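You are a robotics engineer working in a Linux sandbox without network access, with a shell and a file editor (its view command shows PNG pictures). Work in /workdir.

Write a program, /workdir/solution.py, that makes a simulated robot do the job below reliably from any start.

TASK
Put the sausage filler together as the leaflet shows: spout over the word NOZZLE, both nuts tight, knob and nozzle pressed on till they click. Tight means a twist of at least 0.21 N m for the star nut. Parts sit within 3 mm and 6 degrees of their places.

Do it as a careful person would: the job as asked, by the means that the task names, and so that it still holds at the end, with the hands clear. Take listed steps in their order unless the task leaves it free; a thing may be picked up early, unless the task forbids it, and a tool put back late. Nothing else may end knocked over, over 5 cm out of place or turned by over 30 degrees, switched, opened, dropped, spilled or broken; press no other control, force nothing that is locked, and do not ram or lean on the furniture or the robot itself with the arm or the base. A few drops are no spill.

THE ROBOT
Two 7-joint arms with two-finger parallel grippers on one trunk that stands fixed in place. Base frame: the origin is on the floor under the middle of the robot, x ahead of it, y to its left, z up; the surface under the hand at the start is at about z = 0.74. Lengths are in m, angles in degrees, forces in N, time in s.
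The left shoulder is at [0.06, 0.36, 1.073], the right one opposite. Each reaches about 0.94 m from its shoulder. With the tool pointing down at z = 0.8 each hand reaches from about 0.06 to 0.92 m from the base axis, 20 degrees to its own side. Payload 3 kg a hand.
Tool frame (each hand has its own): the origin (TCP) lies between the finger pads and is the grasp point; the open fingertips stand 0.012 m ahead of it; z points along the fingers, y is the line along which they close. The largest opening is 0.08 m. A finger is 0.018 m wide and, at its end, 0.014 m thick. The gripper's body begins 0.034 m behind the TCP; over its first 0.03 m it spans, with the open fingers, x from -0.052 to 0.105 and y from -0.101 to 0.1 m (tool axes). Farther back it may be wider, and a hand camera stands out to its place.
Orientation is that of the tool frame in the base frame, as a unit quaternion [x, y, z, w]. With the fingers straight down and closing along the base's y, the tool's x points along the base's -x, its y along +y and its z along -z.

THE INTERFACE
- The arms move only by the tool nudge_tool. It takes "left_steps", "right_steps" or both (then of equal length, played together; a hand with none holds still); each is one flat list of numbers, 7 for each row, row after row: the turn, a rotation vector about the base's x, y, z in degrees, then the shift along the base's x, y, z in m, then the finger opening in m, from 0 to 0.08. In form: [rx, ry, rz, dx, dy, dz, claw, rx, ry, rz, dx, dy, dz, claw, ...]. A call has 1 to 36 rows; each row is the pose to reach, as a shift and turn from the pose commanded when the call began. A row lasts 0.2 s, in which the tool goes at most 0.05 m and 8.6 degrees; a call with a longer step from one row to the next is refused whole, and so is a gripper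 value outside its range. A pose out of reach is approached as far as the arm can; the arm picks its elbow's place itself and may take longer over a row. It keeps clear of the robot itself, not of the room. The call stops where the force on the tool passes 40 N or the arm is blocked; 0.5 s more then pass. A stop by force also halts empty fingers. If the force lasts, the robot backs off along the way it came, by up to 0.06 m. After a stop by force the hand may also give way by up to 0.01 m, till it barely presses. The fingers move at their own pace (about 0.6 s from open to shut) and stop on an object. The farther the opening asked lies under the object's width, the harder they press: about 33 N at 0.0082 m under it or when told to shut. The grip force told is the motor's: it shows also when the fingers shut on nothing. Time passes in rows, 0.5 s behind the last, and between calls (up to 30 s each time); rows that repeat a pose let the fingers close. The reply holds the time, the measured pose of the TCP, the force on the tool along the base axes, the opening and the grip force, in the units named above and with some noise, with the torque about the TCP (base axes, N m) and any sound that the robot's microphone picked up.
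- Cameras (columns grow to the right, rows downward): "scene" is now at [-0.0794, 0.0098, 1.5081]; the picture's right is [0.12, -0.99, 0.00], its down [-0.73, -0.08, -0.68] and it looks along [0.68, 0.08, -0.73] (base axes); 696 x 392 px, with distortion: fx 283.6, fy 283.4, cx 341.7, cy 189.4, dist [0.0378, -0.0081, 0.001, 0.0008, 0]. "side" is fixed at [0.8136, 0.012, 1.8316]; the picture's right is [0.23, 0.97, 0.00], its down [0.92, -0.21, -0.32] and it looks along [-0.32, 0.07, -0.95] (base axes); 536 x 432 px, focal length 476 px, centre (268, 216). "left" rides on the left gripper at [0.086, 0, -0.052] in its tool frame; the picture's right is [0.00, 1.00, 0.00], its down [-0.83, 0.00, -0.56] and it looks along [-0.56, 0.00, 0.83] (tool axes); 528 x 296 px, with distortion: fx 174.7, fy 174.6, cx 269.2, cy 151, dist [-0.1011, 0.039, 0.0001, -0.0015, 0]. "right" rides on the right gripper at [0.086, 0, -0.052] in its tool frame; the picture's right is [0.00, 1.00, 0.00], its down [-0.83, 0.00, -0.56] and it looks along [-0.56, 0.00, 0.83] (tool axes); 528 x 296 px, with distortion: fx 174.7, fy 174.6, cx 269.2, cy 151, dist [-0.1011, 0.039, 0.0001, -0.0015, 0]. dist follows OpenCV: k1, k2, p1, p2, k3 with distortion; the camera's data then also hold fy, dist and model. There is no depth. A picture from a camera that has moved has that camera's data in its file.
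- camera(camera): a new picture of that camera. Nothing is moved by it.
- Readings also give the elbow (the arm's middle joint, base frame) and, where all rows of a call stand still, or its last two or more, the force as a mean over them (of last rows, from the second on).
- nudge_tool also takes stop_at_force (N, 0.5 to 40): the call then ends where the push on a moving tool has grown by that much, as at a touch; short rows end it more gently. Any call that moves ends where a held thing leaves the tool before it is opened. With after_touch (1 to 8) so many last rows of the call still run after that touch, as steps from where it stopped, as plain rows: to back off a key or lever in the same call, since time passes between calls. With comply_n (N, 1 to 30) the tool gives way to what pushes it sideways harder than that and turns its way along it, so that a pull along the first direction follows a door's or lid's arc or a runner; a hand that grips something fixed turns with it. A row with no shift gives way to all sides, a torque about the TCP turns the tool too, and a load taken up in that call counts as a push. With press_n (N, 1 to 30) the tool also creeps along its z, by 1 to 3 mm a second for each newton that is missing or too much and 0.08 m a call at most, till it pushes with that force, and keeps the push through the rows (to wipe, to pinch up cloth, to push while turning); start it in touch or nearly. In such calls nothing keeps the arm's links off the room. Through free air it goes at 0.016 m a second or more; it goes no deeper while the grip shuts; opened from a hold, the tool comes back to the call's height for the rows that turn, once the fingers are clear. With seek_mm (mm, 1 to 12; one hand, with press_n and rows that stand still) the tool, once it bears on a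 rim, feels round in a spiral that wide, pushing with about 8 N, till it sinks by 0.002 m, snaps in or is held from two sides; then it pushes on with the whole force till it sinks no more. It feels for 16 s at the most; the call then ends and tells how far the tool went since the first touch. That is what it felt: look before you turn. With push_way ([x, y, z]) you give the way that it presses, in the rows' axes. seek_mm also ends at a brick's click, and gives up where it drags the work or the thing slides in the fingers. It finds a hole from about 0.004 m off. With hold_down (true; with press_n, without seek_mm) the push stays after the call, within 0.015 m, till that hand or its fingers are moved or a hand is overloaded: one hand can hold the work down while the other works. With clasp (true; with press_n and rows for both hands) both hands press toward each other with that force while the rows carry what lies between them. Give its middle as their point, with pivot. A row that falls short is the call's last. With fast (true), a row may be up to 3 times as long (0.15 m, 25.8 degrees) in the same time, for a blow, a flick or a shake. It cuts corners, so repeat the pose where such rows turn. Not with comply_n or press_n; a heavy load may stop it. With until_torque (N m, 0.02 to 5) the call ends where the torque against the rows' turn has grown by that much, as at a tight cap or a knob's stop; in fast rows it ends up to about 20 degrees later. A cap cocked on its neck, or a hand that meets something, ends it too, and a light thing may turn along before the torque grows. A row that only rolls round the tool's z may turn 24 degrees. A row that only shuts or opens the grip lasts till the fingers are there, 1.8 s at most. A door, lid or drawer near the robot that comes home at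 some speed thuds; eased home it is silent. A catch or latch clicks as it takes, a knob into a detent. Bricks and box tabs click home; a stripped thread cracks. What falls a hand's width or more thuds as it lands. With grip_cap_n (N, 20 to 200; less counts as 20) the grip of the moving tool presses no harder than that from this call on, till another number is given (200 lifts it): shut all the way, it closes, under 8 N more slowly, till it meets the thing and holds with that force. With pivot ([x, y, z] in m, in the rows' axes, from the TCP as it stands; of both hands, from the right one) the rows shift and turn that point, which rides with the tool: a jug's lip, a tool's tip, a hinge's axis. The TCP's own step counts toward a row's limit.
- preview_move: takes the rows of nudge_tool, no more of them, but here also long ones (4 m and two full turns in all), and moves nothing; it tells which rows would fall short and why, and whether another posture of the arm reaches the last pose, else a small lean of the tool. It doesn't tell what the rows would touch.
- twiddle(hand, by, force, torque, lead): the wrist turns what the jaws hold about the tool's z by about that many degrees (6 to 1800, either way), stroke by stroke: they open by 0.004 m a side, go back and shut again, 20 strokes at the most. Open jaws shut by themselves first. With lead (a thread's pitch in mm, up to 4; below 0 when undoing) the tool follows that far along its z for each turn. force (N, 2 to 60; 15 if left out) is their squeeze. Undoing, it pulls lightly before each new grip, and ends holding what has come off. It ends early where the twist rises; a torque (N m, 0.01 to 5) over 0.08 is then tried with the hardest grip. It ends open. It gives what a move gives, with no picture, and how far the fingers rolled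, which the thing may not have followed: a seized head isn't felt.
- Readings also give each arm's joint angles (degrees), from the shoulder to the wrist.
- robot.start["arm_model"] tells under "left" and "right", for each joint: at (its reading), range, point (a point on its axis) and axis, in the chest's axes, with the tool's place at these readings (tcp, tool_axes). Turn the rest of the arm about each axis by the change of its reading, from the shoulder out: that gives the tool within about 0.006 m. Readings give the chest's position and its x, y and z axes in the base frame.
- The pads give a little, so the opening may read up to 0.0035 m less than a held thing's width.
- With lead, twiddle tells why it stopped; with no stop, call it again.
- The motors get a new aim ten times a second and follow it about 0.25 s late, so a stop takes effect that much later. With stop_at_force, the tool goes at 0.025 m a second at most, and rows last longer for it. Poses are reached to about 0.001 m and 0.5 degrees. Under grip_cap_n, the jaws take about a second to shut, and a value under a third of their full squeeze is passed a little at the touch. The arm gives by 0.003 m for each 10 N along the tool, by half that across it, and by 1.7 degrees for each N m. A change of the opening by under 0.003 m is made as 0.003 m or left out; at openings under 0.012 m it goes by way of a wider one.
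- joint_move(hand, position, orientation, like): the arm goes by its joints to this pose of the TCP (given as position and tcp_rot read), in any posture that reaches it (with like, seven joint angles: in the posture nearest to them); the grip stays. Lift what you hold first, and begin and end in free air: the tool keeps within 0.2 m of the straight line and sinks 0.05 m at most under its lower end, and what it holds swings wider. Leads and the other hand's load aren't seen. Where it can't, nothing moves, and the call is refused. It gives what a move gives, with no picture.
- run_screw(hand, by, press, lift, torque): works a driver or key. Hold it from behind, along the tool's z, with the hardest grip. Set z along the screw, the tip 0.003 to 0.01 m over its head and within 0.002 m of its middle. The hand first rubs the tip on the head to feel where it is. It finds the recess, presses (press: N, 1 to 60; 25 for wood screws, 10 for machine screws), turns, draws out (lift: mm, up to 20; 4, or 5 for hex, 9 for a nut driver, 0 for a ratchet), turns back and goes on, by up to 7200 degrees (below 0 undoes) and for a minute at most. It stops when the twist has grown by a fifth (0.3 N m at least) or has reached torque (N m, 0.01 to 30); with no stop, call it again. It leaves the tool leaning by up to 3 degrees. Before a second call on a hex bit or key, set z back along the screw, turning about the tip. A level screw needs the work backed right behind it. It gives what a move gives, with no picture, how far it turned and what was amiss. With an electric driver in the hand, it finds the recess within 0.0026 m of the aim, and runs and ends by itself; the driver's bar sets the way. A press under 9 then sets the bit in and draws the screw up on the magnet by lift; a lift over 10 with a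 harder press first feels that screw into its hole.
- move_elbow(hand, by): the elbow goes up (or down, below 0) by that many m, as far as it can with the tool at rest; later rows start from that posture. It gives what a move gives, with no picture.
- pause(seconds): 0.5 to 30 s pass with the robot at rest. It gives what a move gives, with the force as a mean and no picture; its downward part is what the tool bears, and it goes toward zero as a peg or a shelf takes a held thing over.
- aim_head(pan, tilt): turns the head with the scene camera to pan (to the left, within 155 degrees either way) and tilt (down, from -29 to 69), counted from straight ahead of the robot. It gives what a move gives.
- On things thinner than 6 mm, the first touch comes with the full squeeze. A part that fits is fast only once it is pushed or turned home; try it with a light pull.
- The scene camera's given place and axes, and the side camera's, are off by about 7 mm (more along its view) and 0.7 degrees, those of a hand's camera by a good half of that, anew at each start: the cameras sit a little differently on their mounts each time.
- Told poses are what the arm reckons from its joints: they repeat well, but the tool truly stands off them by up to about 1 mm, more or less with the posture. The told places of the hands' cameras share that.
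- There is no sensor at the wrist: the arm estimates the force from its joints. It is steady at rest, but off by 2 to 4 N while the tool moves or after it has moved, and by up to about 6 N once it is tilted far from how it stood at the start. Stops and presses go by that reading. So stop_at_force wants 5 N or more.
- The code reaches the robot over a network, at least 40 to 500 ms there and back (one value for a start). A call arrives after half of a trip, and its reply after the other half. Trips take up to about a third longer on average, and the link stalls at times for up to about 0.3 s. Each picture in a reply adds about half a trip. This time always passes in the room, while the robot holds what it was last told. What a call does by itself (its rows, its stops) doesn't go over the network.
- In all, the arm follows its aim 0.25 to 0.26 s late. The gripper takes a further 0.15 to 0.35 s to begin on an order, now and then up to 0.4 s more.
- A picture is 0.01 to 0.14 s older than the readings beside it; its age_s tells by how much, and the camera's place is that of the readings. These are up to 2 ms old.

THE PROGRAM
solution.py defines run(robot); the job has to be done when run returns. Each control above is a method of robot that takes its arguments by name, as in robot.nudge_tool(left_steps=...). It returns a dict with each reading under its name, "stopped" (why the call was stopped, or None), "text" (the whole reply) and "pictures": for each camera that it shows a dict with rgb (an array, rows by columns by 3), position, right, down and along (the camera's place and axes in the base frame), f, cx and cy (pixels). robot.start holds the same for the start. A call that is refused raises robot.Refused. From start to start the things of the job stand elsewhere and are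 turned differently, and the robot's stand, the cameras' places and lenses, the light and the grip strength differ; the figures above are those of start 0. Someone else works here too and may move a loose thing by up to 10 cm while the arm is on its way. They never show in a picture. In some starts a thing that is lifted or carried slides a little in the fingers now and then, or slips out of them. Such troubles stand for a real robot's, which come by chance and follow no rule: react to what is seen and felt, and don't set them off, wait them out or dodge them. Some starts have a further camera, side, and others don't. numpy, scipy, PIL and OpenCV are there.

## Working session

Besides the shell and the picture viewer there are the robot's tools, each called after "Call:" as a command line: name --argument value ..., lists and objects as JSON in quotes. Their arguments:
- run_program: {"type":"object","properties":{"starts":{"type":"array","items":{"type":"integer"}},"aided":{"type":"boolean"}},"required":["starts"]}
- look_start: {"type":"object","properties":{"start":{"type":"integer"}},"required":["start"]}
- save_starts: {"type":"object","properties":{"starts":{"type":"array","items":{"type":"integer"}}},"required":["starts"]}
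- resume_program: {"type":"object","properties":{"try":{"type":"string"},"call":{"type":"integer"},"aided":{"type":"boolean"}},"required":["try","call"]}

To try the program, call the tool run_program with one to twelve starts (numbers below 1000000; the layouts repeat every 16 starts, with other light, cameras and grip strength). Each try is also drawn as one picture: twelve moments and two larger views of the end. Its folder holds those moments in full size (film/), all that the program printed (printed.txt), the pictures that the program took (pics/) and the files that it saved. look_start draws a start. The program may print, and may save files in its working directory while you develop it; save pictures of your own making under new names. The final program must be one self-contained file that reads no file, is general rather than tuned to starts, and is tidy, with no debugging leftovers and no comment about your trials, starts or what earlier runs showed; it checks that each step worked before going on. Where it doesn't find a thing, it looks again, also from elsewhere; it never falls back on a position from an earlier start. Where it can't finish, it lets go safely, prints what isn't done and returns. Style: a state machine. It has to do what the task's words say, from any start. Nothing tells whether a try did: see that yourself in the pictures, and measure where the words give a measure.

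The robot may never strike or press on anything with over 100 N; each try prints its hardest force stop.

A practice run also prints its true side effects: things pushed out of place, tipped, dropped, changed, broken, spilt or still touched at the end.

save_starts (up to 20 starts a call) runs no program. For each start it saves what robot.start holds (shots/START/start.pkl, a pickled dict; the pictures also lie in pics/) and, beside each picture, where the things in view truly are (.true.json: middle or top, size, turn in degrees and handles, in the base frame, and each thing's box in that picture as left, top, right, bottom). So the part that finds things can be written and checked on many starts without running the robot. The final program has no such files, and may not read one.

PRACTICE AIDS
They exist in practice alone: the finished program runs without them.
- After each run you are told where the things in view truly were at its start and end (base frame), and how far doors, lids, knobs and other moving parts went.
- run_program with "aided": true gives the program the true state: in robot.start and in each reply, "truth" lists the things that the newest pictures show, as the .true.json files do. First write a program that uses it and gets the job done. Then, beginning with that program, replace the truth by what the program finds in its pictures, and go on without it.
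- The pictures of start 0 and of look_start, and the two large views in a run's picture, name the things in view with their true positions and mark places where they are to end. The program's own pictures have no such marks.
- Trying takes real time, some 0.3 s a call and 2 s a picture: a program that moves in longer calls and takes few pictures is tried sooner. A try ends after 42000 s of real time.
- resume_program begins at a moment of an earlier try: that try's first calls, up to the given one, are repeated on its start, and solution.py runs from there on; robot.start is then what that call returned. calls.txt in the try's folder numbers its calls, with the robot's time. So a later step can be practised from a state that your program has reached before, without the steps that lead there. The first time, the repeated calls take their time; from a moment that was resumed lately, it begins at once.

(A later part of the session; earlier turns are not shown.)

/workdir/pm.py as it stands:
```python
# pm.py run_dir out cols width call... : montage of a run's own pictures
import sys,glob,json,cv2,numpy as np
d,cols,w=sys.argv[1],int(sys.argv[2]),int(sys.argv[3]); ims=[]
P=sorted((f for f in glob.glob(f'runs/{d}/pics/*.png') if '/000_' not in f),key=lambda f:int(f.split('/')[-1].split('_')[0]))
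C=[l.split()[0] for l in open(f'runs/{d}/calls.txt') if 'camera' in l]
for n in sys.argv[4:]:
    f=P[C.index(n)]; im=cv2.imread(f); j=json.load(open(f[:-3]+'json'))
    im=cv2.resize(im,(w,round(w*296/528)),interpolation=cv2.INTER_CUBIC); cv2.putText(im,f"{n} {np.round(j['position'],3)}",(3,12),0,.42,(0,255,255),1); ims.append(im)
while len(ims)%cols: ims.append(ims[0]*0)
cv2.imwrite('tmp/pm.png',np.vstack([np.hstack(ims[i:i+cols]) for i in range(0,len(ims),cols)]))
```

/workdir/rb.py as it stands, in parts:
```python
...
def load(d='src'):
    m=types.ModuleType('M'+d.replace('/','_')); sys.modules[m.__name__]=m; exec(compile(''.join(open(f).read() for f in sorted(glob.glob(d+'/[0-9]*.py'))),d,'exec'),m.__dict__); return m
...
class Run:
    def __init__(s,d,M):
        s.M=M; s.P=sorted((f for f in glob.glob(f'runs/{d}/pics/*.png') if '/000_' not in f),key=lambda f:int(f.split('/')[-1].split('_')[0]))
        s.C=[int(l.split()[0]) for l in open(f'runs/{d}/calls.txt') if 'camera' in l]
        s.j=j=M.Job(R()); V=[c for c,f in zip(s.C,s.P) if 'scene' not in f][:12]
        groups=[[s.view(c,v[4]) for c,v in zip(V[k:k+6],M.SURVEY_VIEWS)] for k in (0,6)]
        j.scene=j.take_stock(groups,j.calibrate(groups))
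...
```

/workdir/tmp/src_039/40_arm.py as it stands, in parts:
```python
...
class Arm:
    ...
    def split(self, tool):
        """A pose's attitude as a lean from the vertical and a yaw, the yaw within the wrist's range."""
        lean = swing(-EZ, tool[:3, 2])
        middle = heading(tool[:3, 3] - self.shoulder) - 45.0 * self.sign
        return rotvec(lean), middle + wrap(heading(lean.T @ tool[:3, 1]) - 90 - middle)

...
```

View /workdir/runs/039_start78/film.png

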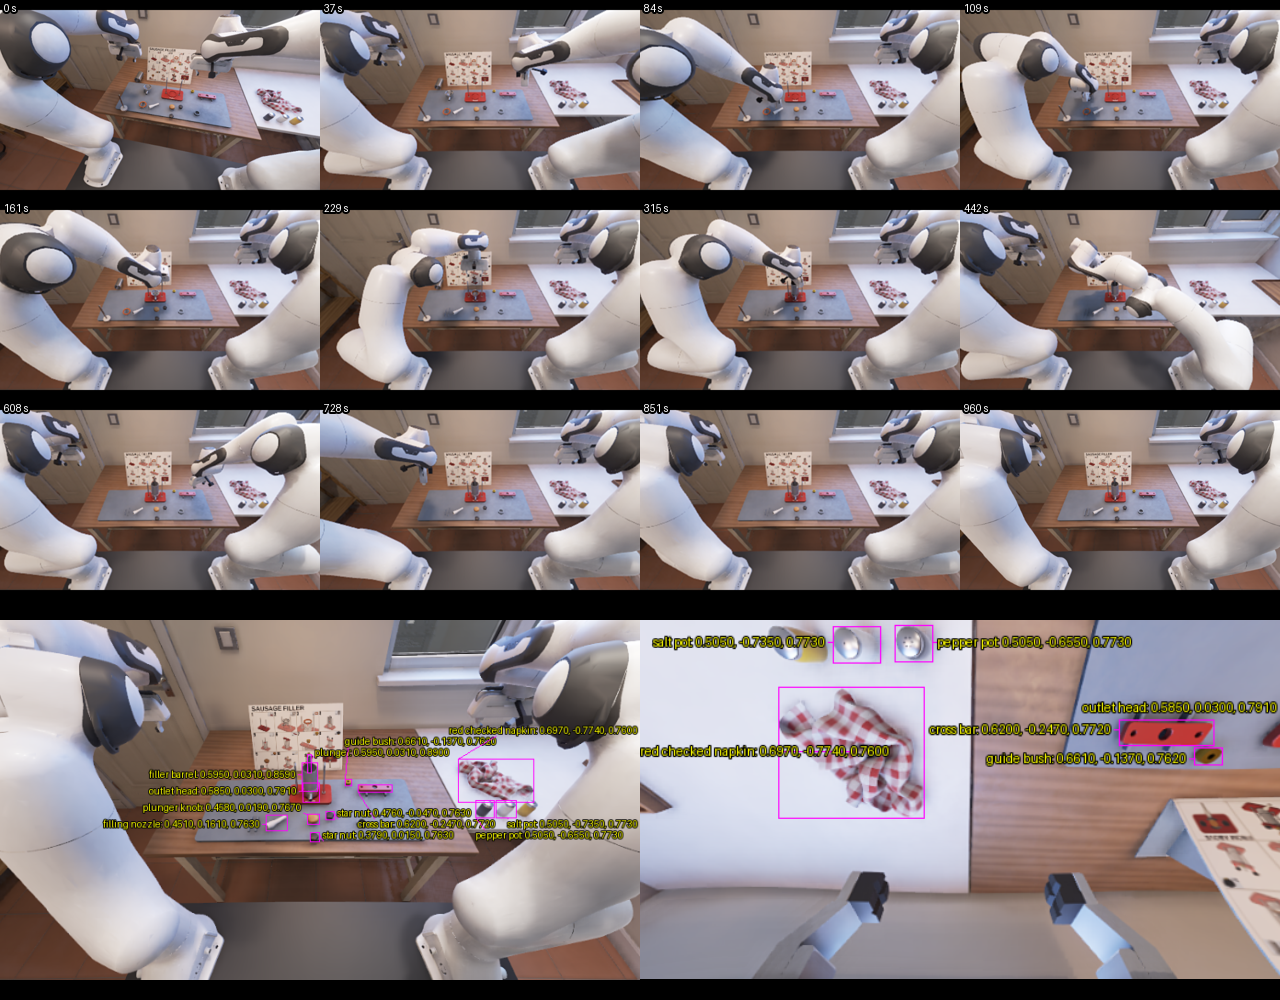

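```bash
cd /workdir && cat src/40_arm.py src/50_worker.py
```

```text
# ---------------------------------------------------------------- arms

DOWN = np.diag([-1.0, 1.0, -1.0])
OPEN = 0.08
UPPER_ARM, FOREARM = 0.3266, 0.3928
# Where the left hand waits, and the middle of its arm's links then; mirrored for the right.
PARKED = np.array([0.62, 0.58, 1.07])
PARKED_LINKS = np.vstack([np.linspace([0.06, 0.36, 1.07], [0.19, 0.4, 1.37], 8),
                          np.linspace([0.19, 0.4, 1.37], [0.6, 0.57, 1.28], 10)])


def attitude(yaw=0.0, tilt=0.0):
    """The tool's axes. At yaw 0 the camera is on the robot's side; a tilt of 34 makes it look straight down."""
    return turn(EZ, yaw) @ turn(EY, tilt) @ DOWN


def looking_at(target, rotation, distance):
    return pose(target - rotation @ apply(CAMERA, EZ * distance), rotation)


class Arm:
    """One arm with its gripper and camera. Its readings come from the rig's latest reply."""

    def __init__(self, rig, side):
        self.rig, self.side = rig, side
        self.sign = 1 if side == "left" else -1
        self.claw = OPEN
        self.mount, self.grey = np.zeros(7), np.zeros(3)
        self.offset = np.zeros(3)
        chest = pose(rig.readings["chest position"], np.array(rig.readings["chest axes"]).T)
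        self.shoulder = apply(chest, rig.readings["arm_model"][side]["point"][0])
        # A camera may be told to stand farther along its view than its usual place.
        usual = self.pose @ CAMERA
        ahead = (rig.readings["pictures"][side]["position"][2] - usual[2, 3]) / usual[2, 2]
        self.ahead = ahead if abs(ahead) > 0.8 * MM else 0.0

    def reading(self, name):
        return self.rig.readings[f"{self.side}_{name}"]

    @property
    def pose(self):
        return pose(self.position, Rotation.from_quat(self.reading("tcp_rot")).as_matrix())

    @property
    def position(self):
        return self.reading("position") + self.offset

    @property
    def opening(self):
        return self.reading("width")

    @property
    def joints(self):
        return self.reading("joint angles")

    @property
    def force(self):
        return np.array(self.reading("contact_force"), float)

    def split(self, tool):
        """A pose's attitude as a lean from the vertical and a yaw, the yaw within the wrist's range."""
        lean = swing(-EZ, tool[:3, 2])
        middle = heading(tool[:3, 3] - self.shoulder) - 45.0 * self.sign
        return rotvec(lean), middle + wrap(heading(lean.T @ tool[:3, 1]) - 90 - middle)

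    def wrist(self, tool):
        """With the elbow up: the wrist's frame (the tool's, x toward the forearm) and the forearm's (z up it)."""
        knuckle = centre = apply(tool, [0, 0, -0.21])
        for _ in range(3):
            span, way = np.linalg.norm(centre - self.shoulder), unit(centre - self.shoulder)
            along = (UPPER_ARM ** 2 - FOREARM ** 2 + span ** 2) / (2 * span)
            up = math.sqrt(max(UPPER_ARM ** 2 - along ** 2, 0))
            elbow = self.shoulder + way * along + unit(EZ - way * way[2]) * up
            across = unit(np.cross(tool[:3, 2], elbow - knuckle))
            centre = knuckle + 0.088 * np.cross(across, tool[:3, 2])
        return (pose(tool[:3, 3], frame_of(across, tool[:3, 2])),
                pose(centre, frame_of(-across * self.sign, unit(elbow - centre))))

    def slack(self, tool):
        """How far the pose lies within reach and clear of the waiting arm. A joint's degree counts as a mm."""
        wrist, forearm = self.wrist(tool)
        reach, elbow = forearm[:3, 3] - self.shoulder, apply(forearm, EZ * FOREARM) - self.shoulder
        span, bearing = np.linalg.norm(reach), heading(reach)
        roll = -heading(wrist[:3, :3].T @ tool[:3, 0])
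        yaw = self.split(tool)[1] - heading(tool[:3, 3] - self.shoulder)
        spare = min(160 - abs(wrap(roll + 45 * self.sign)), 160 - abs(yaw + 45 * self.sign),
                    145 - angle(wrist[:3, 1], level(bearing + 90)))
        apart = np.linalg.norm(PARKED_LINKS * (1, -self.sign, 1) - apply(tool, [0, 0, -0.21]), axis=1).min()
        return min(UPPER_ARM + FOREARM - 0.015 - span, span - 0.2, spare * MM,
                   elbow @ level(bearing) + 0.25, apart - 0.2)

    def within_reach(self, tool):
        """The pose, drawn toward the middle of the arm's range as far as it has to be."""
        inward = unit((self.shoulder + 0.45 * EX - tool[:3, 3]) * (1, 1, 0))
        tools = [shifted(tool, inward * by) for by in np.arange(0, 0.2, 0.01)]
        return next((near for near in tools if self.slack(near) > 0.025), tools[-1])

    def awkwardness(self, tool):
        """A cost for rolling the wrist and the forearm far and for reaching over to the other arm's side."""
        bearing = heading(tool[:3, 3] - self.shoulder)
        roll = self.split(tool)[1] - bearing + 25 * self.sign
        twist = angle(self.wrist(tool)[0][:3, 1], level(bearing + 90))
        return (roll / 110) ** 2 + (twist / 90) ** 2 + max(0.05 - self.sign * tool[1, 3], 0) * 5

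    def boxes(self, tool, opening):
        """The fingers, the hand, the wrist and the forearm at this pose."""
        half = opening / 2 / MM
        fingers = [box(x0, x1, side * (half + y0), side * (half + y1), z0, z1)
                   for x0, x1, y0, y1, z0, z1 in FINGER_BOXES for side in (1, -1)]
        wrist, forearm = self.wrist(tool)
        return placed(tool, fingers + HAND_BOXES) + placed(wrist, WRIST_BOXES) + placed(forearm, FOREARM_BOXES)

    def line(self, start, end, step=0.04, spin=7.5):
        """Poses from start to end, at most one row's way apart. The wrist turns the way that its stops allow."""
        (lean0, yaw0), (lean1, yaw1), now = self.split(start), self.split(end), self.split(self.pose)[1]
        if abs(wrap(yaw0 - now)) < 30:
            rolled = heading(self.position - self.shoulder) + self.sign * self.joints[6]
            yaw0 = rolled + wrap(yaw0 - rolled)
        if abs(wrap(yaw1 - yaw0)) < 30:
            yaw1 = yaw0 + wrap(yaw1 - yaw0)
        sweep = math.hypot(math.degrees(np.linalg.norm(lean1 - lean0)), yaw1 - yaw0) * 1.1
        count = max(1, math.ceil(np.linalg.norm(end[:3, 3] - start[:3, 3]) / step), math.ceil(sweep / spin))
        return [pose(start[:3, 3] + (end[:3, 3] - start[:3, 3]) * s,
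                     Rotation.from_rotvec(lean0 + (lean1 - lean0) * s).as_matrix() @ attitude(yaw0 + (yaw1 - yaw0) * s))
                for s in np.arange(1, count + 1) / count]

    def at(self, target, within):
        return np.linalg.norm(self.position - target[:3, 3]) < within and turn_between(self.pose, target) < 4

    def rows(self, poses):
        here = self.pose
        return {f"{self.side}_steps": [float(v) for t in poses for v in (
            *np.degrees(rotvec(t[:3, :3] @ here[:3, :3].T)), *(t[:3, 3] - here[:3, 3]), self.claw)]}

    def stretch(self, poses):
        """As many of the first poses as one call can take."""
        here = self.pose
        too_far = [turn_between(here, t) > 150 for t in poses[:36]] + [True]
        return poses[:too_far.index(True, 1)]

    def play(self, poses, **options):
        """Runs through the poses, as far as the arm follows them; tells why it stopped, or None."""
        while True:
            first = self.stretch(poses)
            stopped = self.rig.call("nudge_tool", **self.rows(first), **options)["stopped"]
            if stopped or len(first) == len(poses) or not self.at(first[-1], 8 * MM):
                return stopped
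            poses = self.line(self.pose, poses[len(first)]) + poses[len(first) + 1:]

    def path(self, targets, step=0.04, spin=7.5):
        """Rows through the targets, with a halt at each so that no corner is cut."""
        poses = [self.pose]
        for target in targets:
            poses += self.line(poses[-1], target, step, spin) + [target]
        return poses[1:]

    def move(self, *targets, claw=None, step=0.04, spin=7.5, **options):
        self.claw = self.claw if claw is None else float(np.clip(claw, 0, OPEN))
        return self.play(self.path(targets, step, spin), **options)

    def jams(self, targets):
        """Whether a joint would come to its end on setting out through the targets."""
        return "at its end" in self.rig.call("preview_move", **self.rows(self.stretch(self.path(targets))))["text"]

    def grip(self, claw, **options):
        self.claw = float(np.clip(claw, 0, OPEN))
        self.play([self.pose] * 3, **options)

    def push(self, force, way, seconds=3.0, **options):
        """Presses along the way with this force."""
        still = [self.pose] * round(seconds / 0.2)
        return self.play(still, press_n=float(force), push_way=[float(v) for v in way], **options)

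    def relax(self, way):
        """Takes back the push that a press along the way has left."""
        give = 0.25 * MM * (1 + (way @ self.pose[:3, 2]) ** 2)
        self.move(shifted(self.pose, -way * give * max(-self.force @ way - 1, 0)), step=4 * MM)

    @property
    def wound(self):
        """Whether the shoulder and the upper arm have turned far against each other."""
        return abs(self.joints[0]) > 75 or abs(self.joints[2]) > 60

    @property
    def twisted(self):
        """Whether the hand leans so far aside that its wrist might flip over on the straight way to another lean."""
        return abs(self.joints[4]) > 60 and self.joints[5] < 35 and angle(self.pose[:3, 2], -EZ) > 15

    def swing(self, target):
        """Goes by the joints, through free air, into a posture in which they all have room to turn."""
        bearing = heading(target[:3, 3] - self.shoulder)
        like = [-self.sign * bearing - 10, 20, 10, 95, 0, 65, self.sign * (self.split(target)[1] - bearing)]
        return self.rig.call("joint_move", hand=self.side, position=(target[:3, 3] - self.offset).tolist(),
                             orientation=Rotation.from_matrix(target[:3, :3]).as_quat().tolist(),
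                             like=[float(degrees) for degrees in like])["stopped"]

    def look(self):
        picture = self.rig.call("camera", camera=self.side)["pictures"][self.side]
        position = picture["position"] - self.ahead * np.array(picture["along"])
        view = View({**picture, "position": position}, self.mount, self.opening, self.grey)
        self.offset = view.tool[:3, 3] - self.reading("position")
        return view


class Rig:
    """The robot's interface, with the latest readings and sounds."""

    def __init__(self, robot):
        self.robot = robot
        self.readings = dict(robot.start)
        self.clicks = self.slips = 0
        self.left, self.right = Arm(self, "left"), Arm(self, "right")
        self.arms = (self.left, self.right)

    def call(self, tool, **arguments):
        reply = getattr(self.robot, tool)(**arguments)
        self.readings.update(reply)
        sounds = [line for line in reply["text"].split("\n") if line.startswith("heard")]
        self.clicks += any("snap" in sound or "click" in sound for sound in sounds)
        self.slips += "left the tool" in reply["text"]
        return reply


# ---------------------------------------------------------------- moving and looking

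# The merit from which a part counts as seen, and the force (N) that counts as a touch.
SEEN = 0.16
TOUCH = 7.0
# What is looked for on the board, the plainest first.
SOUGHT = ("bar", "ring", "head", "barrel", "plunger", "nozzle", "holder", "knob", "bush", "nut", "nut")
# For the left hand, mirrored for the right: the spot looked at (from the stand), yaw, tilt, distance and opening.
SURVEY_VIEWS = [((-0.04, 0.34), 0, 20, 0.33, 0.08), ((0.02, 0.36), 45, 15, 0.33, 0.05),
                ((-0.08, 0.28), -70, 15, 0.33, 0.02), ((0.02, 0.08), -50, 20, 0.33, 0.065),
                ((-0.12, 0.08), 0, 25, 0.31, 0.035), ((0.0, 0.12), 0, 0, 0.37, 0.08)]


class Setback(Exception):
    """Something went other than planned, so that the hands have to come clear and look again."""


class OutOfReach(Setback):
    """The hand met nothing, but can't get to where it was sent."""


class Slip(Setback):
    """The hand has lost its part."""


class Load:
    """A part in a hand: its pose in the tool's frame and the opening at which it is held."""

    def __init__(self, arm, part, held):
        self.arm, self.part, self.held, self.width = arm, part, held, arm.opening
        self.source, self.slips = arm.pose, arm.rig.slips
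        self.best, self.landings = 1.0, 0
        part.held = True

    @property
    def pose(self):
        return self.arm.pose @ self.held

    @property
    def lost(self):
        return self.arm.opening < 0.4 * self.width or self.arm.rig.slips > self.slips


class Worker:
    """Moves the arms through the scene and keeps the scene up to date from what they see."""

    def __init__(self, robot):
        self.rig = Rig(robot)
        self.arms = self.rig.arms
        self.hand = self.arms[0]
        self.scene = self.load = None

    # ------------------------------------------------------------ moving

    def other(self, arm):
        return self.rig.right if arm is self.rig.left else self.rig.left

    def mind_load(self):
        """Raises Slip if the held part is gone."""
        if self.load and self.load.lost:
            part = self.load.part
            part.pose = self.load.pose
            part.held, self.load = False, None
            self.scene.drop(part)
            raise Slip(f"the {part.kind} slipped out of the fingers")

    def go(self, arm, *targets, within=3 * MM, **options):
        """Moves through free air."""
        stopped = arm.move(*targets, **options)
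        self.mind_load()
        goal = targets[-1]
        if not stopped and not arm.at(goal, within) and np.linalg.norm(arm.position - goal[:3, 3]) < 0.02:
            stopped = arm.move(goal, **options)
            self.mind_load()
        if stopped:
            if self.scene:
                self.scene.stand.sure = False
                self.scene.struck_at = np.clip(arm.position[2], self.scene.struck_at, self.scene.rods_cleared)
            raise Setback(f"the {arm.side} hand met something")
        if not arm.at(goal, 8 * MM):
            raise OutOfReach(f"the {arm.side} hand can't reach that far")

    def edge_to(self, arm, target):
        """Moves exactly to the target among things, slowly enough to stop at a touch."""
        self.go(arm, target, within=0.3 * MM, step=5 * MM, spin=3, stop_at_force=10)

    def feel(self, arm, target, force=TOUCH, step=1.5 * MM):
        """Creeps toward the target; tells whether something stopped the hand."""
        stopped = arm.move(target, step=step, spin=2, stop_at_force=force)
        self.mind_load()
        return bool(stopped)

    def travel(self, arm, goal, claw=None, busy=()):
        """Goes to the goal over everything in the scene, with the other arm out of the way unless it is busy."""
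        if not busy:
            self.park(self.other(arm))
            self.hand = arm
        self.cross(arm, goal, claw, busy)

    def cross(self, arm, goal, claw=None, busy=()):
< truncated 57 characters >and past the busy arms."""
        load = self.load if self.load and self.load.arm is arm else None
        arm.claw = arm.claw if claw is None else claw
        if self.scene is None:
            route = [raised(arm.pose, max(1.05 - arm.position[2], 0)), goal, goal]
        else:
            planner = Planner(self.scene, self.arms, load and load.part, busy)
            carried = [load_box(load.part, load.held)] if load else []
            if arm.twisted and min(angle(goal[:3, 2], arm.pose[:3, 2]), angle(goal[:3, 2], -EZ)) > 20:
                route = planner.route(arm, pose(arm.position + EZ * 0.03, attitude(arm.split(arm.pose)[1])), carried)
                if route:
                    self.go(arm, *route[:-1], step=0.025)
            route = planner.route(arm, goal, carried)
        if route is None:
            raise OutOfReach(f"the {arm.side} hand has no free way")
        if self.scene and arm.jams(route[:-1]):
            self.swing_over(arm, route[-2])
        else:
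            self.go(arm, *route[:-1], step=0.025 if load else 0.04)
        if route[-2][2, 3] > goal[2, 3] + 0.1 * MM:
            self.go(arm, goal, step=0.015)

    def swing_over(self, arm, goal):
        """Gets to a goal that needs another posture of the arm, changing to it high over everything."""
        def overhead(tool):
            tools = [raised(tool, max(self.scene.rods_cleared + rise - tool[2, 3], 0)) for rise in (0.2, 0.15, 0.1)]
            return next((high for high in tools if arm.slack(high) > 0.01), tools[-1])

        planner = Planner(self.scene, self.arms, self.load and self.load.part)
        for _ in range(6):
            stopped = arm.move(overhead(arm.pose), step=0.025)
            self.mind_load()
            near = np.hypot(*(planner.cloud - arm.position)[:, :2].T) < 0.3
            tallest = planner.cloud[near, 2].max(initial=self.scene.board_top + 0.05)
            if not stopped and arm.position[2] > tallest + 0.06:
                if arm.position[2] < self.scene.rods_cleared + 0.09:
                    stopped = arm.swing(overhead(arm.pose))
                if stopped or arm.swing(overhead(goal)):
                    break
                return self.go(arm, goal, step=0.025)
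            aside = arm.line(arm.pose, shifted(arm.pose, EY * arm.sign * 0.08), 0.02)
            room = min(min(planner.room(arm.boxes(tool, arm.opening))) for tool in aside)
            if stopped or room < 5 * MM or arm.play(aside, stop_at_force=15):
                break
        raise OutOfReach(f"the {arm.side} arm can't change its posture")

    def park(self, arm, busy=()):
        """Takes the arm to where it waits, out of the other's way."""
        aside = pose(PARKED * (1, arm.sign, 1), attitude())
        if not arm.at(aside, 0.02):
            try:
                self.cross(arm, aside, busy=busy)
            except OutOfReach:
                if busy or self.scene is None:
                    raise
                self.swing_over(arm, aside)
            if arm.wound or arm.joints[1] < 0:
                arm.swing(arm.pose)

    def let_go(self, way=EZ):
        """Opens the hand and draws it back along the way."""
        arm, part = self.load.arm, self.load.part
        opening, part.pose = self.load.width + PLAY * 0.7, self.load.pose
        part.held, self.load = False, None
        arm.grip(opening)
        if self.feel(arm, shifted(arm.pose, way * 0.045), 12, 5 * MM):
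            raise Setback(f"the {arm.side} hand caught on something")

    # ------------------------------------------------------------ looking over the whole place

    def glimpse_stand(self):
        """Roughly where the stand is, by the head's camera."""
        views = [View(self.rig.robot.start["pictures"][camera]) for camera in ("scene", "left", "right")]
        for arm in self.arms:
            self.park(arm)
        for pan in (0, 25, -25):
            self.rig.call("aim_head", pan=pan, tilt=48)
            views.append(View(self.rig.call("camera", camera="scene")["pictures"]["scene"]))
            score, stand = rough_stand(views, BOARD_TOP)
            if score > 0.3:
                return stand
        raise Setback("the stand is nowhere to be seen")

    def sweep(self, stand):
        """Views of the whole board, a group for each arm."""
        groups = []
        for arm in self.arms:
            groups.append([])
            self.park(self.other(arm))
            for (x, y), yaw, tilt, distance, opening in SURVEY_VIEWS:
                tool = looking_at(stand[:3, 3] + [x, y * arm.sign, 0.022], attitude(yaw * arm.sign, tilt), distance)
                if self.scene is None:
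                    self.go(arm, arm.within_reach(tool), claw=opening)
                else:
                    self.cross(arm, arm.within_reach(raised(tool, 0.03)), OPEN)
                groups[-1].append(arm.look())
        return groups

    def calibrate(self, groups):
        """Learns how the hands' cameras sit and what they make of grey; gives the stand's pose."""
        mounts = [rough_mount(views[:3]) for views in groups]
        for mount, views in zip(mounts, groups):
            for view in views:
                view.remount(mount)
        near = [view for views in groups for view in views[3:5]]
        stand = rough_stand(near, BOARD_TOP)[1]
        stand = search(SHAPES["stand"], [spun(stand, yaw) for yaw in range(-4, 5, 2)], near,
                       lattice((8 * MM, MM), (8 * MM, MM), (0, 1)))[0]
        mounts, stand = calibrate(groups, mounts, stand)
        if agreement(SHAPES["stand"], stand, near) < SURE:
            raise Setback("the stand doesn't show clearly")
        band = lattice((0.085, 0.005), (0.12, 0.005), (0, 1))
        band = apply(stand, band[np.max(np.abs(band[:, :2]) - SHAPES["stand"].high[:2], 1) > 0.01])
        for arm, mount in zip(self.arms, mounts):
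            arm.mount = mount
        self.balance(groups, band)
        return facing_the_word(near, stand)

    def balance(self, groups, points):
        """Takes the colour at these points of the board for each camera's grey."""
        for arm, views in zip(self.arms, groups):
            tones = np.vstack([view.tones(points[view.sees(points)]) for view in views])
            arm.grey = views[0].grey + np.median(tones, 0)
            for view in views:
                view.grey = arm.grey.astype(np.float32)

    def take_stock(self, groups, stand):
        """Builds the scene from the survey's views."""
        views = groups[0] + groups[1]
        board = find_board(views, stand)
        board = spun(board, 180) if board[0, 0] < 0 else board
        self.balance(groups, apply(board, lattice((0.14, 0.02), (0.4, 0.02), (0, 1))))
        scene = Scene(board, find_leaflet(groups[0][3:] + groups[1][3:], board), stand)
        mosaic = Mosaic(views, *scene.bounds)
        for kind in SOUGHT:
            place, score = find(kind, mosaic, scene, scene.others())
            thing = Thing(kind, scene.grounded(kind, place) if score > SEEN else None)
            thing.sure = score > SURE and thing.tilt < 25
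            if kind != "holder":
                scene.loose.append(thing)
            elif score > SEEN:
                scene.fixtures.append(thing)
            if f"{kind} rests" in SHAPES and thing.pose is not None and place[2, 3] > scene.board_top + 4 * MM:
                axes = place if kind == "bar" else board
                scene.fixtures.append(Thing(f"{kind} rests", pose([*place[:2, 3], scene.board_top], axes[:3, :3])))
        return scene

    # ------------------------------------------------------------ looking at one thing

    def views_of(self, points, part, count):
        """New views of these points of the part, from different sides."""
        views, points = [], points[::len(points) // 40 + 1]
        for arm, tool in Planner(self.scene, self.arms).viewpoints(points, self.scene.others(part), count):
            try:
                self.travel(arm, tool, OPEN)
            except OutOfReach:
                continue
            views.append(arm.look())
        return views

    def look_closely(self, part):
        """Looks for a loose part round where it was last seen; tells how well it showed."""
        scene, score = self.scene, 0.0
        if part.pose is None:
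            return score
        for _ in range(2):
            height = scene.board_top + 0.02 if part.fell else min(part.middle[2], part.pose[2, 3] + 0.01)
            centre, spread = np.r_[np.clip(part.middle[:2], *scene.bounds), height], 0.06 if part.fell else 0.01
            views = self.views_of(centre + lattice((spread, spread), (spread, spread), (0, 1)), part, 3 + part.fell)
            if not views:
                break
            others = scene.others(part)
            found = [settle(part.kind, part.pose, views, others)]
            if found[0][1] < SURE:
                mosaic = Mosaic(views, *np.clip([centre[:2] - 0.16, centre[:2] + 0.16], *scene.bounds))
                found.append(find(part.kind, mosaic, scene, others))
            if part.fell and max(score for _, score in found) < SURE:
                guesses = perched(part, centre, views[:3], scene)
                found += [settle(part.kind, guess, views, others) for guess in guesses]
            place, score = max(found, key=lambda candidate: candidate[1])
            if score < SEEN:
                break
            fell, part.fell = part.fell, False
            part.pose = scene.grounded(part.kind, either_way_up(part, place, views, scene))
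            part.pose = robot_side_up(part)
            if flat(part.middle - centre) < 0.04 and not fell:
                break
        return score

    def look_everywhere(self, part, mistaken):
        """Takes the likeliest place on the whole board for the part's, other than the mistaken ones."""
        groups = self.sweep(self.scene.stand.pose)
        views = groups[0] + groups[1]
        self.track_stand(views)
        part.fell = False
        part.pose = find(part.kind, Mosaic(views, *self.scene.bounds), self.scene,
                         self.scene.others(part) + [(part.shape, place) for place in mistaken])[0]

    def follow(self, part, views, least, wary):
        """Refines a loose part's place; tells whether the newest view still shows it there, at least so well.

        If wary, it must not show clearly better anywhere near either.
        """
        others = self.scene.others(part)
        if part.square:
            prior = leeway([3 * MM, 3 * MM, 0.02 * MM], [0.02, 0.02, 5])
        else:
            prior = leeway([3 * MM, 3 * MM, 0.7 * MM], 4)
        place = fit(part.shape, part.pose, views, prior, others)
        other = either_way_up(part, place, views, self.scene)
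        if wary and other[2, 2] * place[2, 2] < 0:
            part.pose = self.scene.grounded(part.kind, other)
            return False
        nearby = search(part.shape, [part.pose], views[-1:], lattice((0.02, 0.001), (0.02, 0.001), (0, 1)), others)[0]
        nearby = fit(part.shape, nearby, views[-1:], prior, others)
        score, rival = (agreement(part.shape, t, views[-1:], others) for t in (place, nearby))
        part.sure = score > (max(least, 0.8 * rival) if wary else 0.6 * least)
        if part.sure:
            part.pose = place
        return part.sure

    def notice_changes(self, view, part):
        """Doubts the other loose parts that this view should show clearly and doesn't."""
        for thing in self.scene.loose:
            if thing is not part and thing.sure and flat(thing.middle - part.middle) < 0.25:
                others = self.scene.others(thing)
                if view.sees(apply(thing.pose, thing.shape.cloud), others).mean() > 0.8:
                    prior = leeway([2 * MM, 2 * MM, MM], [0.1, 0.1, 3])
                    place = fit(thing.shape, thing.pose, [view], prior, others, most=120)
                    thing.sure = merit(thing.kind, place, [view], others) > 0.6 * SEEN

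    def track_stand(self, views, all_round=True):
        """Refines the place of the stand with all that is on it; tells whether the views show it there.

        Views from only one side don't tell its turn finely, so that is kept unless the stand has slid.
        """
        scene = self.scene
        filler = Assembly([(thing.shape, thing.pose) for thing in scene.fitted])
        others = scene.others(*scene.fitted)
        slid = search(filler, [spun(scene.stand.pose, yaw) for yaw in range(-9, 10, 3)], views,
                      lattice((0.022, 0.002), (0.022, 0.002), (0, 1)), others, 50)[0]
        place, slid = (fit(filler, guess, views, leeway([3 * MM, 3 * MM, 0.3 * MM], [0.02, 0.02, degrees]), others)
                       for guess, degrees in ((scene.stand.pose, 2 if all_round else 0.1), (slid, 2)))
        score, rival = (agreement(filler, t, views, others) for t in (place, slid))
        if rival > 1.1 * score:
            place, score = slid, rival
        scene.stand.sure = score > 0.3
        if scene.stand.sure:
            scene.move_stand(place)
        return scene.stand.sure

    def refind_stand(self):
        """Looks for the stand afresh, taking it to be turned by less than a right angle."""
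        scene = self.scene
        groups = self.sweep(scene.stand.pose)
        near = groups[0][3:] + groups[1][3:]
        score, place = rough_stand(near, scene.board_top)
        if score > 0.1:
            scene.move_stand(max(place, spun(place, 180), key=lambda t: t[:3, 0] @ scene.stand.pose[:3, 0]))
        return self.track_stand(near)

    def see_load(self, view):
        """Refines how the held part sits in the hand, where it may have slid or turned between the pads."""
        load, axes = self.load, view.tool[:3, :3]
        shape, others = load.part.shape, self.scene.others(load.part)
        expected = view.tool @ load.held
        pads = inverse(load.held)[:3, 3]

        def fitted(guess, across, degrees):
            place = fit(shape, guess, [view], leeway([across, MM, MM], degrees, axes), others, pivot=pads)
            return agreement(shape, place, [view], others), place

        # One view hardly tells how far off a small part is, so that one is taken to stay where the pads took it.
        score, place = fitted(expected, (0.15 if shape.radius < 0.03 else 2) * MM, [0.5, 1, 3])
        if score < 0.9 * load.best:
            guesses = [turned(expected, turn(axes[:, 1], tilt), view.tool[:3, 3]) for tilt in range(-30, 31, 3)]
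            shifts = lattice((9 * MM, MM), (0, 1), (12 * MM, MM)) @ axes.T
            guesses = search(shape, guesses, [view], shifts, others)[:4]
            slid = max((fitted(guess, 2 * MM, [1, 3, 3]) for guess in guesses), key=lambda found: found[0])
            if slid[0] > 1.1 * score:
                score, place = slid
        load.best = max(load.best, score) if load.best < 1 else score
        load.held, load.part.pose, view.carried = inverse(view.tool) @ place, place, [(shape, place)]
        return score
```

```bash
cd /workdir && cat > cl.py <<'EOF'
# cl.py run a b : calls with camera places
import sys,glob,json,numpy as np
d,a,b=sys.argv[1],int(sys.argv[2]),int(sys.argv[3])
P=sorted((f for f in glob.glob(f'runs/{d}/pics/*.png') if '/000_' not in f),key=lambda f:int(f.split('/')[-1].split('_')[0]))
L=[l.split() for l in open(f'runs/{d}/calls.txt')]; C=[l[0] for l in L if l[3]=='camera']; s=''
for l in L:
    if not l[0].isdigit() or not a<=int(l[0])<=b: continue
    if l[3]=='camera':
        f=P[C.index(l[0])]; j=json.load(open(f[:-3]+'json'))
        print(l[0],l[1],s,f.split('_')[-1][0].upper(),np.round(j['position'],3),np.round(j['along'],2)); s=''
    else: s+={'preview_move':'p','nudge_tool':'n','joint_move':'J','move_elbow':'E','twiddle':'T','pause':'z'}.get(l[3],'?')
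EOF
python3 cl.py 039_start78 270 520
```

```text
271 419.4 n R [ 0.618 -0.301  0.858] [ 0.    0.56 -0.83]
274 426.8 pn R [ 0.654 -0.021  1.057] [ 0.    0.56 -0.83]
278 433.1 nnn R [0.593 0.026 1.102] [ 0.01  0.01 -1.  ]
281 436.7 nn R [0.594 0.042 1.089] [-0.   -0.12 -0.99]
297 466.0 nnnpnnpnnnnnnpn R [ 0.535 -0.287  0.943] [ 0.42  0.24 -0.87]
300 468.7 pn R [ 0.612 -0.251  0.967] [ 0.03  0.06 -1.  ]
303 471.4 pn R [ 0.619 -0.337  0.942] [-0.    0.49 -0.87]
306 475.7 pn R [ 0.535 -0.356  0.946] [ 0.42  0.25 -0.87]
309 478.0 pn R [ 0.606 -0.315  0.971] [ 0.06  0.04 -1.  ]
312 481.5 pn R [ 0.533 -0.258  0.946] [ 0.42 -0.25 -0.87]
317 488.1 pnpn L [0.474 0.394 1.124] [ 0.25 -0.   -0.97]
320 491.0 pn L [0.54  0.337 1.116] [ 0.23  0.23 -0.95]
323 496.1 pn L [0.479 0.436 1.116] [ 0.11 -0.31 -0.94]
326 499.2 pn L [0.564 0.196 1.124] [ 0.15 -0.19 -0.97]
329 502.5 pn L [0.426 0.134 1.111] [ 0.16  0.   -0.99]
332 504.8 pn L [0.388 0.173 1.11 ] [ 0.56  0.   -0.83]
337 511.6 pnpn R [ 0.474 -0.287  1.124] [ 0.25  0.   -0.97]
340 514.5 pn R [ 0.541 -0.23   1.117] [ 0.22 -0.23 -0.95]
343 519.7 pn R [ 0.479 -0.328  1.116] [ 0.11  0.31 -0.94]
346 522.9 pn R [ 0.564 -0.088  1.124] [ 0.16  0.19 -0.97]
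349 526.2 pn R [ 0.426 -0.026  1.111] [ 0.16 -0.   -0.99]
352 528.5 pn R [ 0.388 -0.066  1.11 ] [ 0.56  0.   -0.83]
355 536.0 pn R [ 0.534 -0.357  0.946] [ 0.42  0.25 -0.87]
358 538.3 pn R [ 0.606 -0.316  0.972] [ 0.06  0.04 -1.  ]
361 541.8 pn R [ 0.535 -0.259  0.947] [ 0.42 -0.24 -0.87]
367 551.0 pnJpn L [0.474 0.37  1.125] [ 0.24  0.   -0.97]
370 553.9 pn L [0.538 0.313 1.116] [ 0.23  0.23 -0.94]
373 559.0 pn L [0.478 0.412 1.116] [ 0.11 -0.31 -0.95]
376 562.1 pn L [0.562 0.172 1.124] [ 0.16 -0.19 -0.97]
379 565.5 pn L [0.426 0.11  1.111] [ 0.16 -0.   -0.99]
382 567.8 pn L [0.387 0.15  1.11 ] [ 0.56 -0.01 -0.83]
387 574.6 pnpn R [ 0.474 -0.31   1.125] [ 0.24  0.   -0.97]
390 577.5 pn R [ 0.539 -0.253  1.116] [ 0.23 -0.23 -0.94]
393 582.6 pn R [ 0.478 -0.353  1.115] [ 0.12  0.31 -0.94]
396 585.8 pn R [ 0.562 -0.112  1.125] [ 0.16  0.19 -0.97]
399 589.1 pn R [ 0.426 -0.05   1.111] [ 0.16  0.   -0.99]
402 591.4 pn R [ 0.387 -0.09   1.11 ] [ 0.56  0.   -0.83]
405 598.6 pn R [ 0.536 -0.236  0.947] [ 0.42  0.24 -0.87]
408 600.9 pn R [ 0.606 -0.193  0.971] [ 0.07  0.04 -1.  ]
411 604.4 pn R [ 0.622 -0.284  0.947] [-0.01  0.48 -0.87]
414 608.5 pn R [ 0.534 -0.356  0.946] [ 0.43  0.24 -0.87]
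417 611.2 pn R [ 0.604 -0.307  0.972] [ 0.07 -0.   -1.  ]
420 613.9 pn R [ 0.534 -0.258  0.946] [ 0.42 -0.24 -0.87]
423 621.1 pn R [ 0.595 -0.131  1.061] [-0.    0.48 -0.88]
426 625.8 pn R [0.434 0.03  1.06 ] [ 0.49 -0.01 -0.87]
430 634.5 pnn R [0.756 0.03  1.062] [-0.49 -0.   -0.87]
433 638.4 pn R [0.607 0.009 1.101] [-0.04  0.06 -1.  ]
438 660.0 pnpn L [0.474 0.37  1.125] [ 0.24 -0.   -0.97]
441 662.9 pn L [0.538 0.313 1.116] [ 0.23  0.24 -0.94]
444 667.9 pn L [0.477 0.412 1.116] [ 0.11 -0.31 -0.94]
447 671.0 pn L [0.563 0.172 1.124] [ 0.15 -0.19 -0.97]
450 674.2 pn L [0.426 0.109 1.111] [ 0.16  0.   -0.99]
453 676.5 pn L [0.386 0.151 1.11 ] [ 0.56 -0.   -0.83]
458 683.4 pnpn R [ 0.474 -0.31   1.125] [ 0.25 -0.   -0.97]
461 686.3 pn R [ 0.538 -0.253  1.117] [ 0.23 -0.23 -0.95]
464 691.4 pn R [ 0.479 -0.353  1.116] [ 0.11  0.31 -0.94]
467 694.4 pn R [ 0.562 -0.112  1.124] [ 0.16  0.18 -0.97]
470 697.7 pn R [ 0.425 -0.05   1.11 ] [ 0.16  0.   -0.99]
473 699.9 pn R [ 0.388 -0.09   1.112] [ 0.56 -0.   -0.83]
476 707.1 pn R [ 0.534 -0.356  0.947] [ 0.42  0.24 -0.87]
479 709.4 pn R [ 0.606 -0.316  0.972] [ 0.06  0.04 -1.  ]
482 712.9 pn R [ 0.534 -0.259  0.947] [ 0.42 -0.24 -0.87]
487 719.7 pnpn L [0.474 0.369 1.124] [ 0.25  0.   -0.97]
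490 722.6 pn L [0.539 0.313 1.116] [ 0.23  0.23 -0.94]
493 727.7 pn L [0.478 0.412 1.116] [ 0.11 -0.31 -0.94]
496 730.7 pn L [0.562 0.172 1.125] [ 0.16 -0.18 -0.97]
499 734.0 pn L [0.426 0.109 1.11 ] [ 0.16  0.   -0.99]
502 736.4 pn L [0.387 0.15  1.111] [ 0.56 -0.   -0.83]
507 743.2 pnpn R [ 0.474 -0.31   1.125] [ 0.24  0.   -0.97]
510 746.1 pn R [ 0.539 -0.253  1.116] [ 0.23 -0.23 -0.94]
513 751.2 pn R [ 0.477 -0.353  1.116] [ 0.11  0.31 -0.94]
516 754.2 pn R [ 0.563 -0.112  1.124] [ 0.16  0.18 -0.97]
519 757.5 pn R [ 0.425 -0.05   1.111] [ 0.16 -0.   -0.99]
```

```bash
cd /workdir && python3 cl.py 039_start78 225 300; sed -n 255,300p runs/039_start78/calls.txt | tr '\n' ';'; python3 pm.py 039_start78 3 528 268 271 274 278 281 297 300 303 306 2>&1 | tail -1
```

```text
227 349.4 nn L [0.299 0.401 0.99 ] [ 0.55 -0.12 -0.83]
231 358.0 pnn L [0.493 0.106 1.139] [ 0.28 -0.49 -0.83]
235 363.8 nnn L [0.55  0.106 1.134] [ 0.29 -0.49 -0.82]
238 366.6 nn L [0.55  0.108 1.128] [ 0.28 -0.5  -0.82]
251 391.1 nnnnnnnnnnnn L [0.549 0.108 1.06 ] [ 0.29 -0.5  -0.82]
254 394.8 pn L [0.595 0.044 1.056] [ 0.   -0.07 -1.  ]
257 397.5 pn L [0.547 0.112 1.033] [ 0.24 -0.42 -0.87]
262 408.2 pnpn R [ 0.619 -0.302  0.934] [-0.    0.56 -0.83]
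264 409.9 n R [ 0.618 -0.3    0.894] [ 0.    0.56 -0.83]
266 411.3 n R [ 0.618 -0.301  0.858] [ 0.    0.56 -0.83]
271 419.4 nnnn R [ 0.618 -0.301  0.858] [ 0.    0.56 -0.83]
274 426.8 pn R [ 0.654 -0.021  1.057] [ 0.    0.56 -0.83]
278 433.1 nnn R [0.593 0.026 1.102] [ 0.01  0.01 -1.  ]
281 436.7 nn R [0.594 0.042 1.089] [-0.   -0.12 -0.99]
297 466.0 nnnpnnpnnnnnnpn R [ 0.535 -0.287  0.943] [ 0.42  0.24 -0.87]
300 468.7 pn R [ 0.612 -0.251  0.967] [ 0.03  0.06 -1.  ]
255 395.0 s preview_move;256 397.4 s nudge_tool;257 397.5 s camera;258 399.2 s preview_move;259 403.3 s nudge_tool;260 403.5 s preview_move;261 408.1 s nudge_tool;262 408.2 s camera;263 409.7 s nudge_tool;264 409.9 s camera;265 411.2 s nudge_tool;266 411.3 s camera;267 412.4 s nudge_tool;268 415.4 s nudge_tool;269 417.2 s nudge_tool;270 419.2 s nudge_tool;271 419.4 s camera;272 420.2 s preview_move;273 426.7 s nudge_tool;274 426.8 s camera;275 430.7 s nudge_tool;276 432.0 s nudge_tool;277 433.0 s nudge_tool;278 433.1 s camera;279 435.5 s nudge_tool;280 436.6 s nudge_tool;281 436.7 s camera;282 438.0 s nudge_tool;283 439.3 s nudge_tool;284 440.7 s nudge_tool;285 442.3 s preview_move;286 443.2 s nudge_tool;287 444.9 s nudge_tool;288 446.0 s preview_move;289 453.0 s nudge_tool;290 454.8 s nudge_tool;291 456.9 s nudge_tool;292 457.9 s nudge_tool;293 459.4 s nudge_tool;294 462.2 s nudge_tool;295 462.5 s preview_move;296 465.9 s nudge_tool;297 466.0 s camera;298 466.2 s preview_move;299 468.6 s nudge_tool;300 468.7 s camera;ValueError: '268' is not in list
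```

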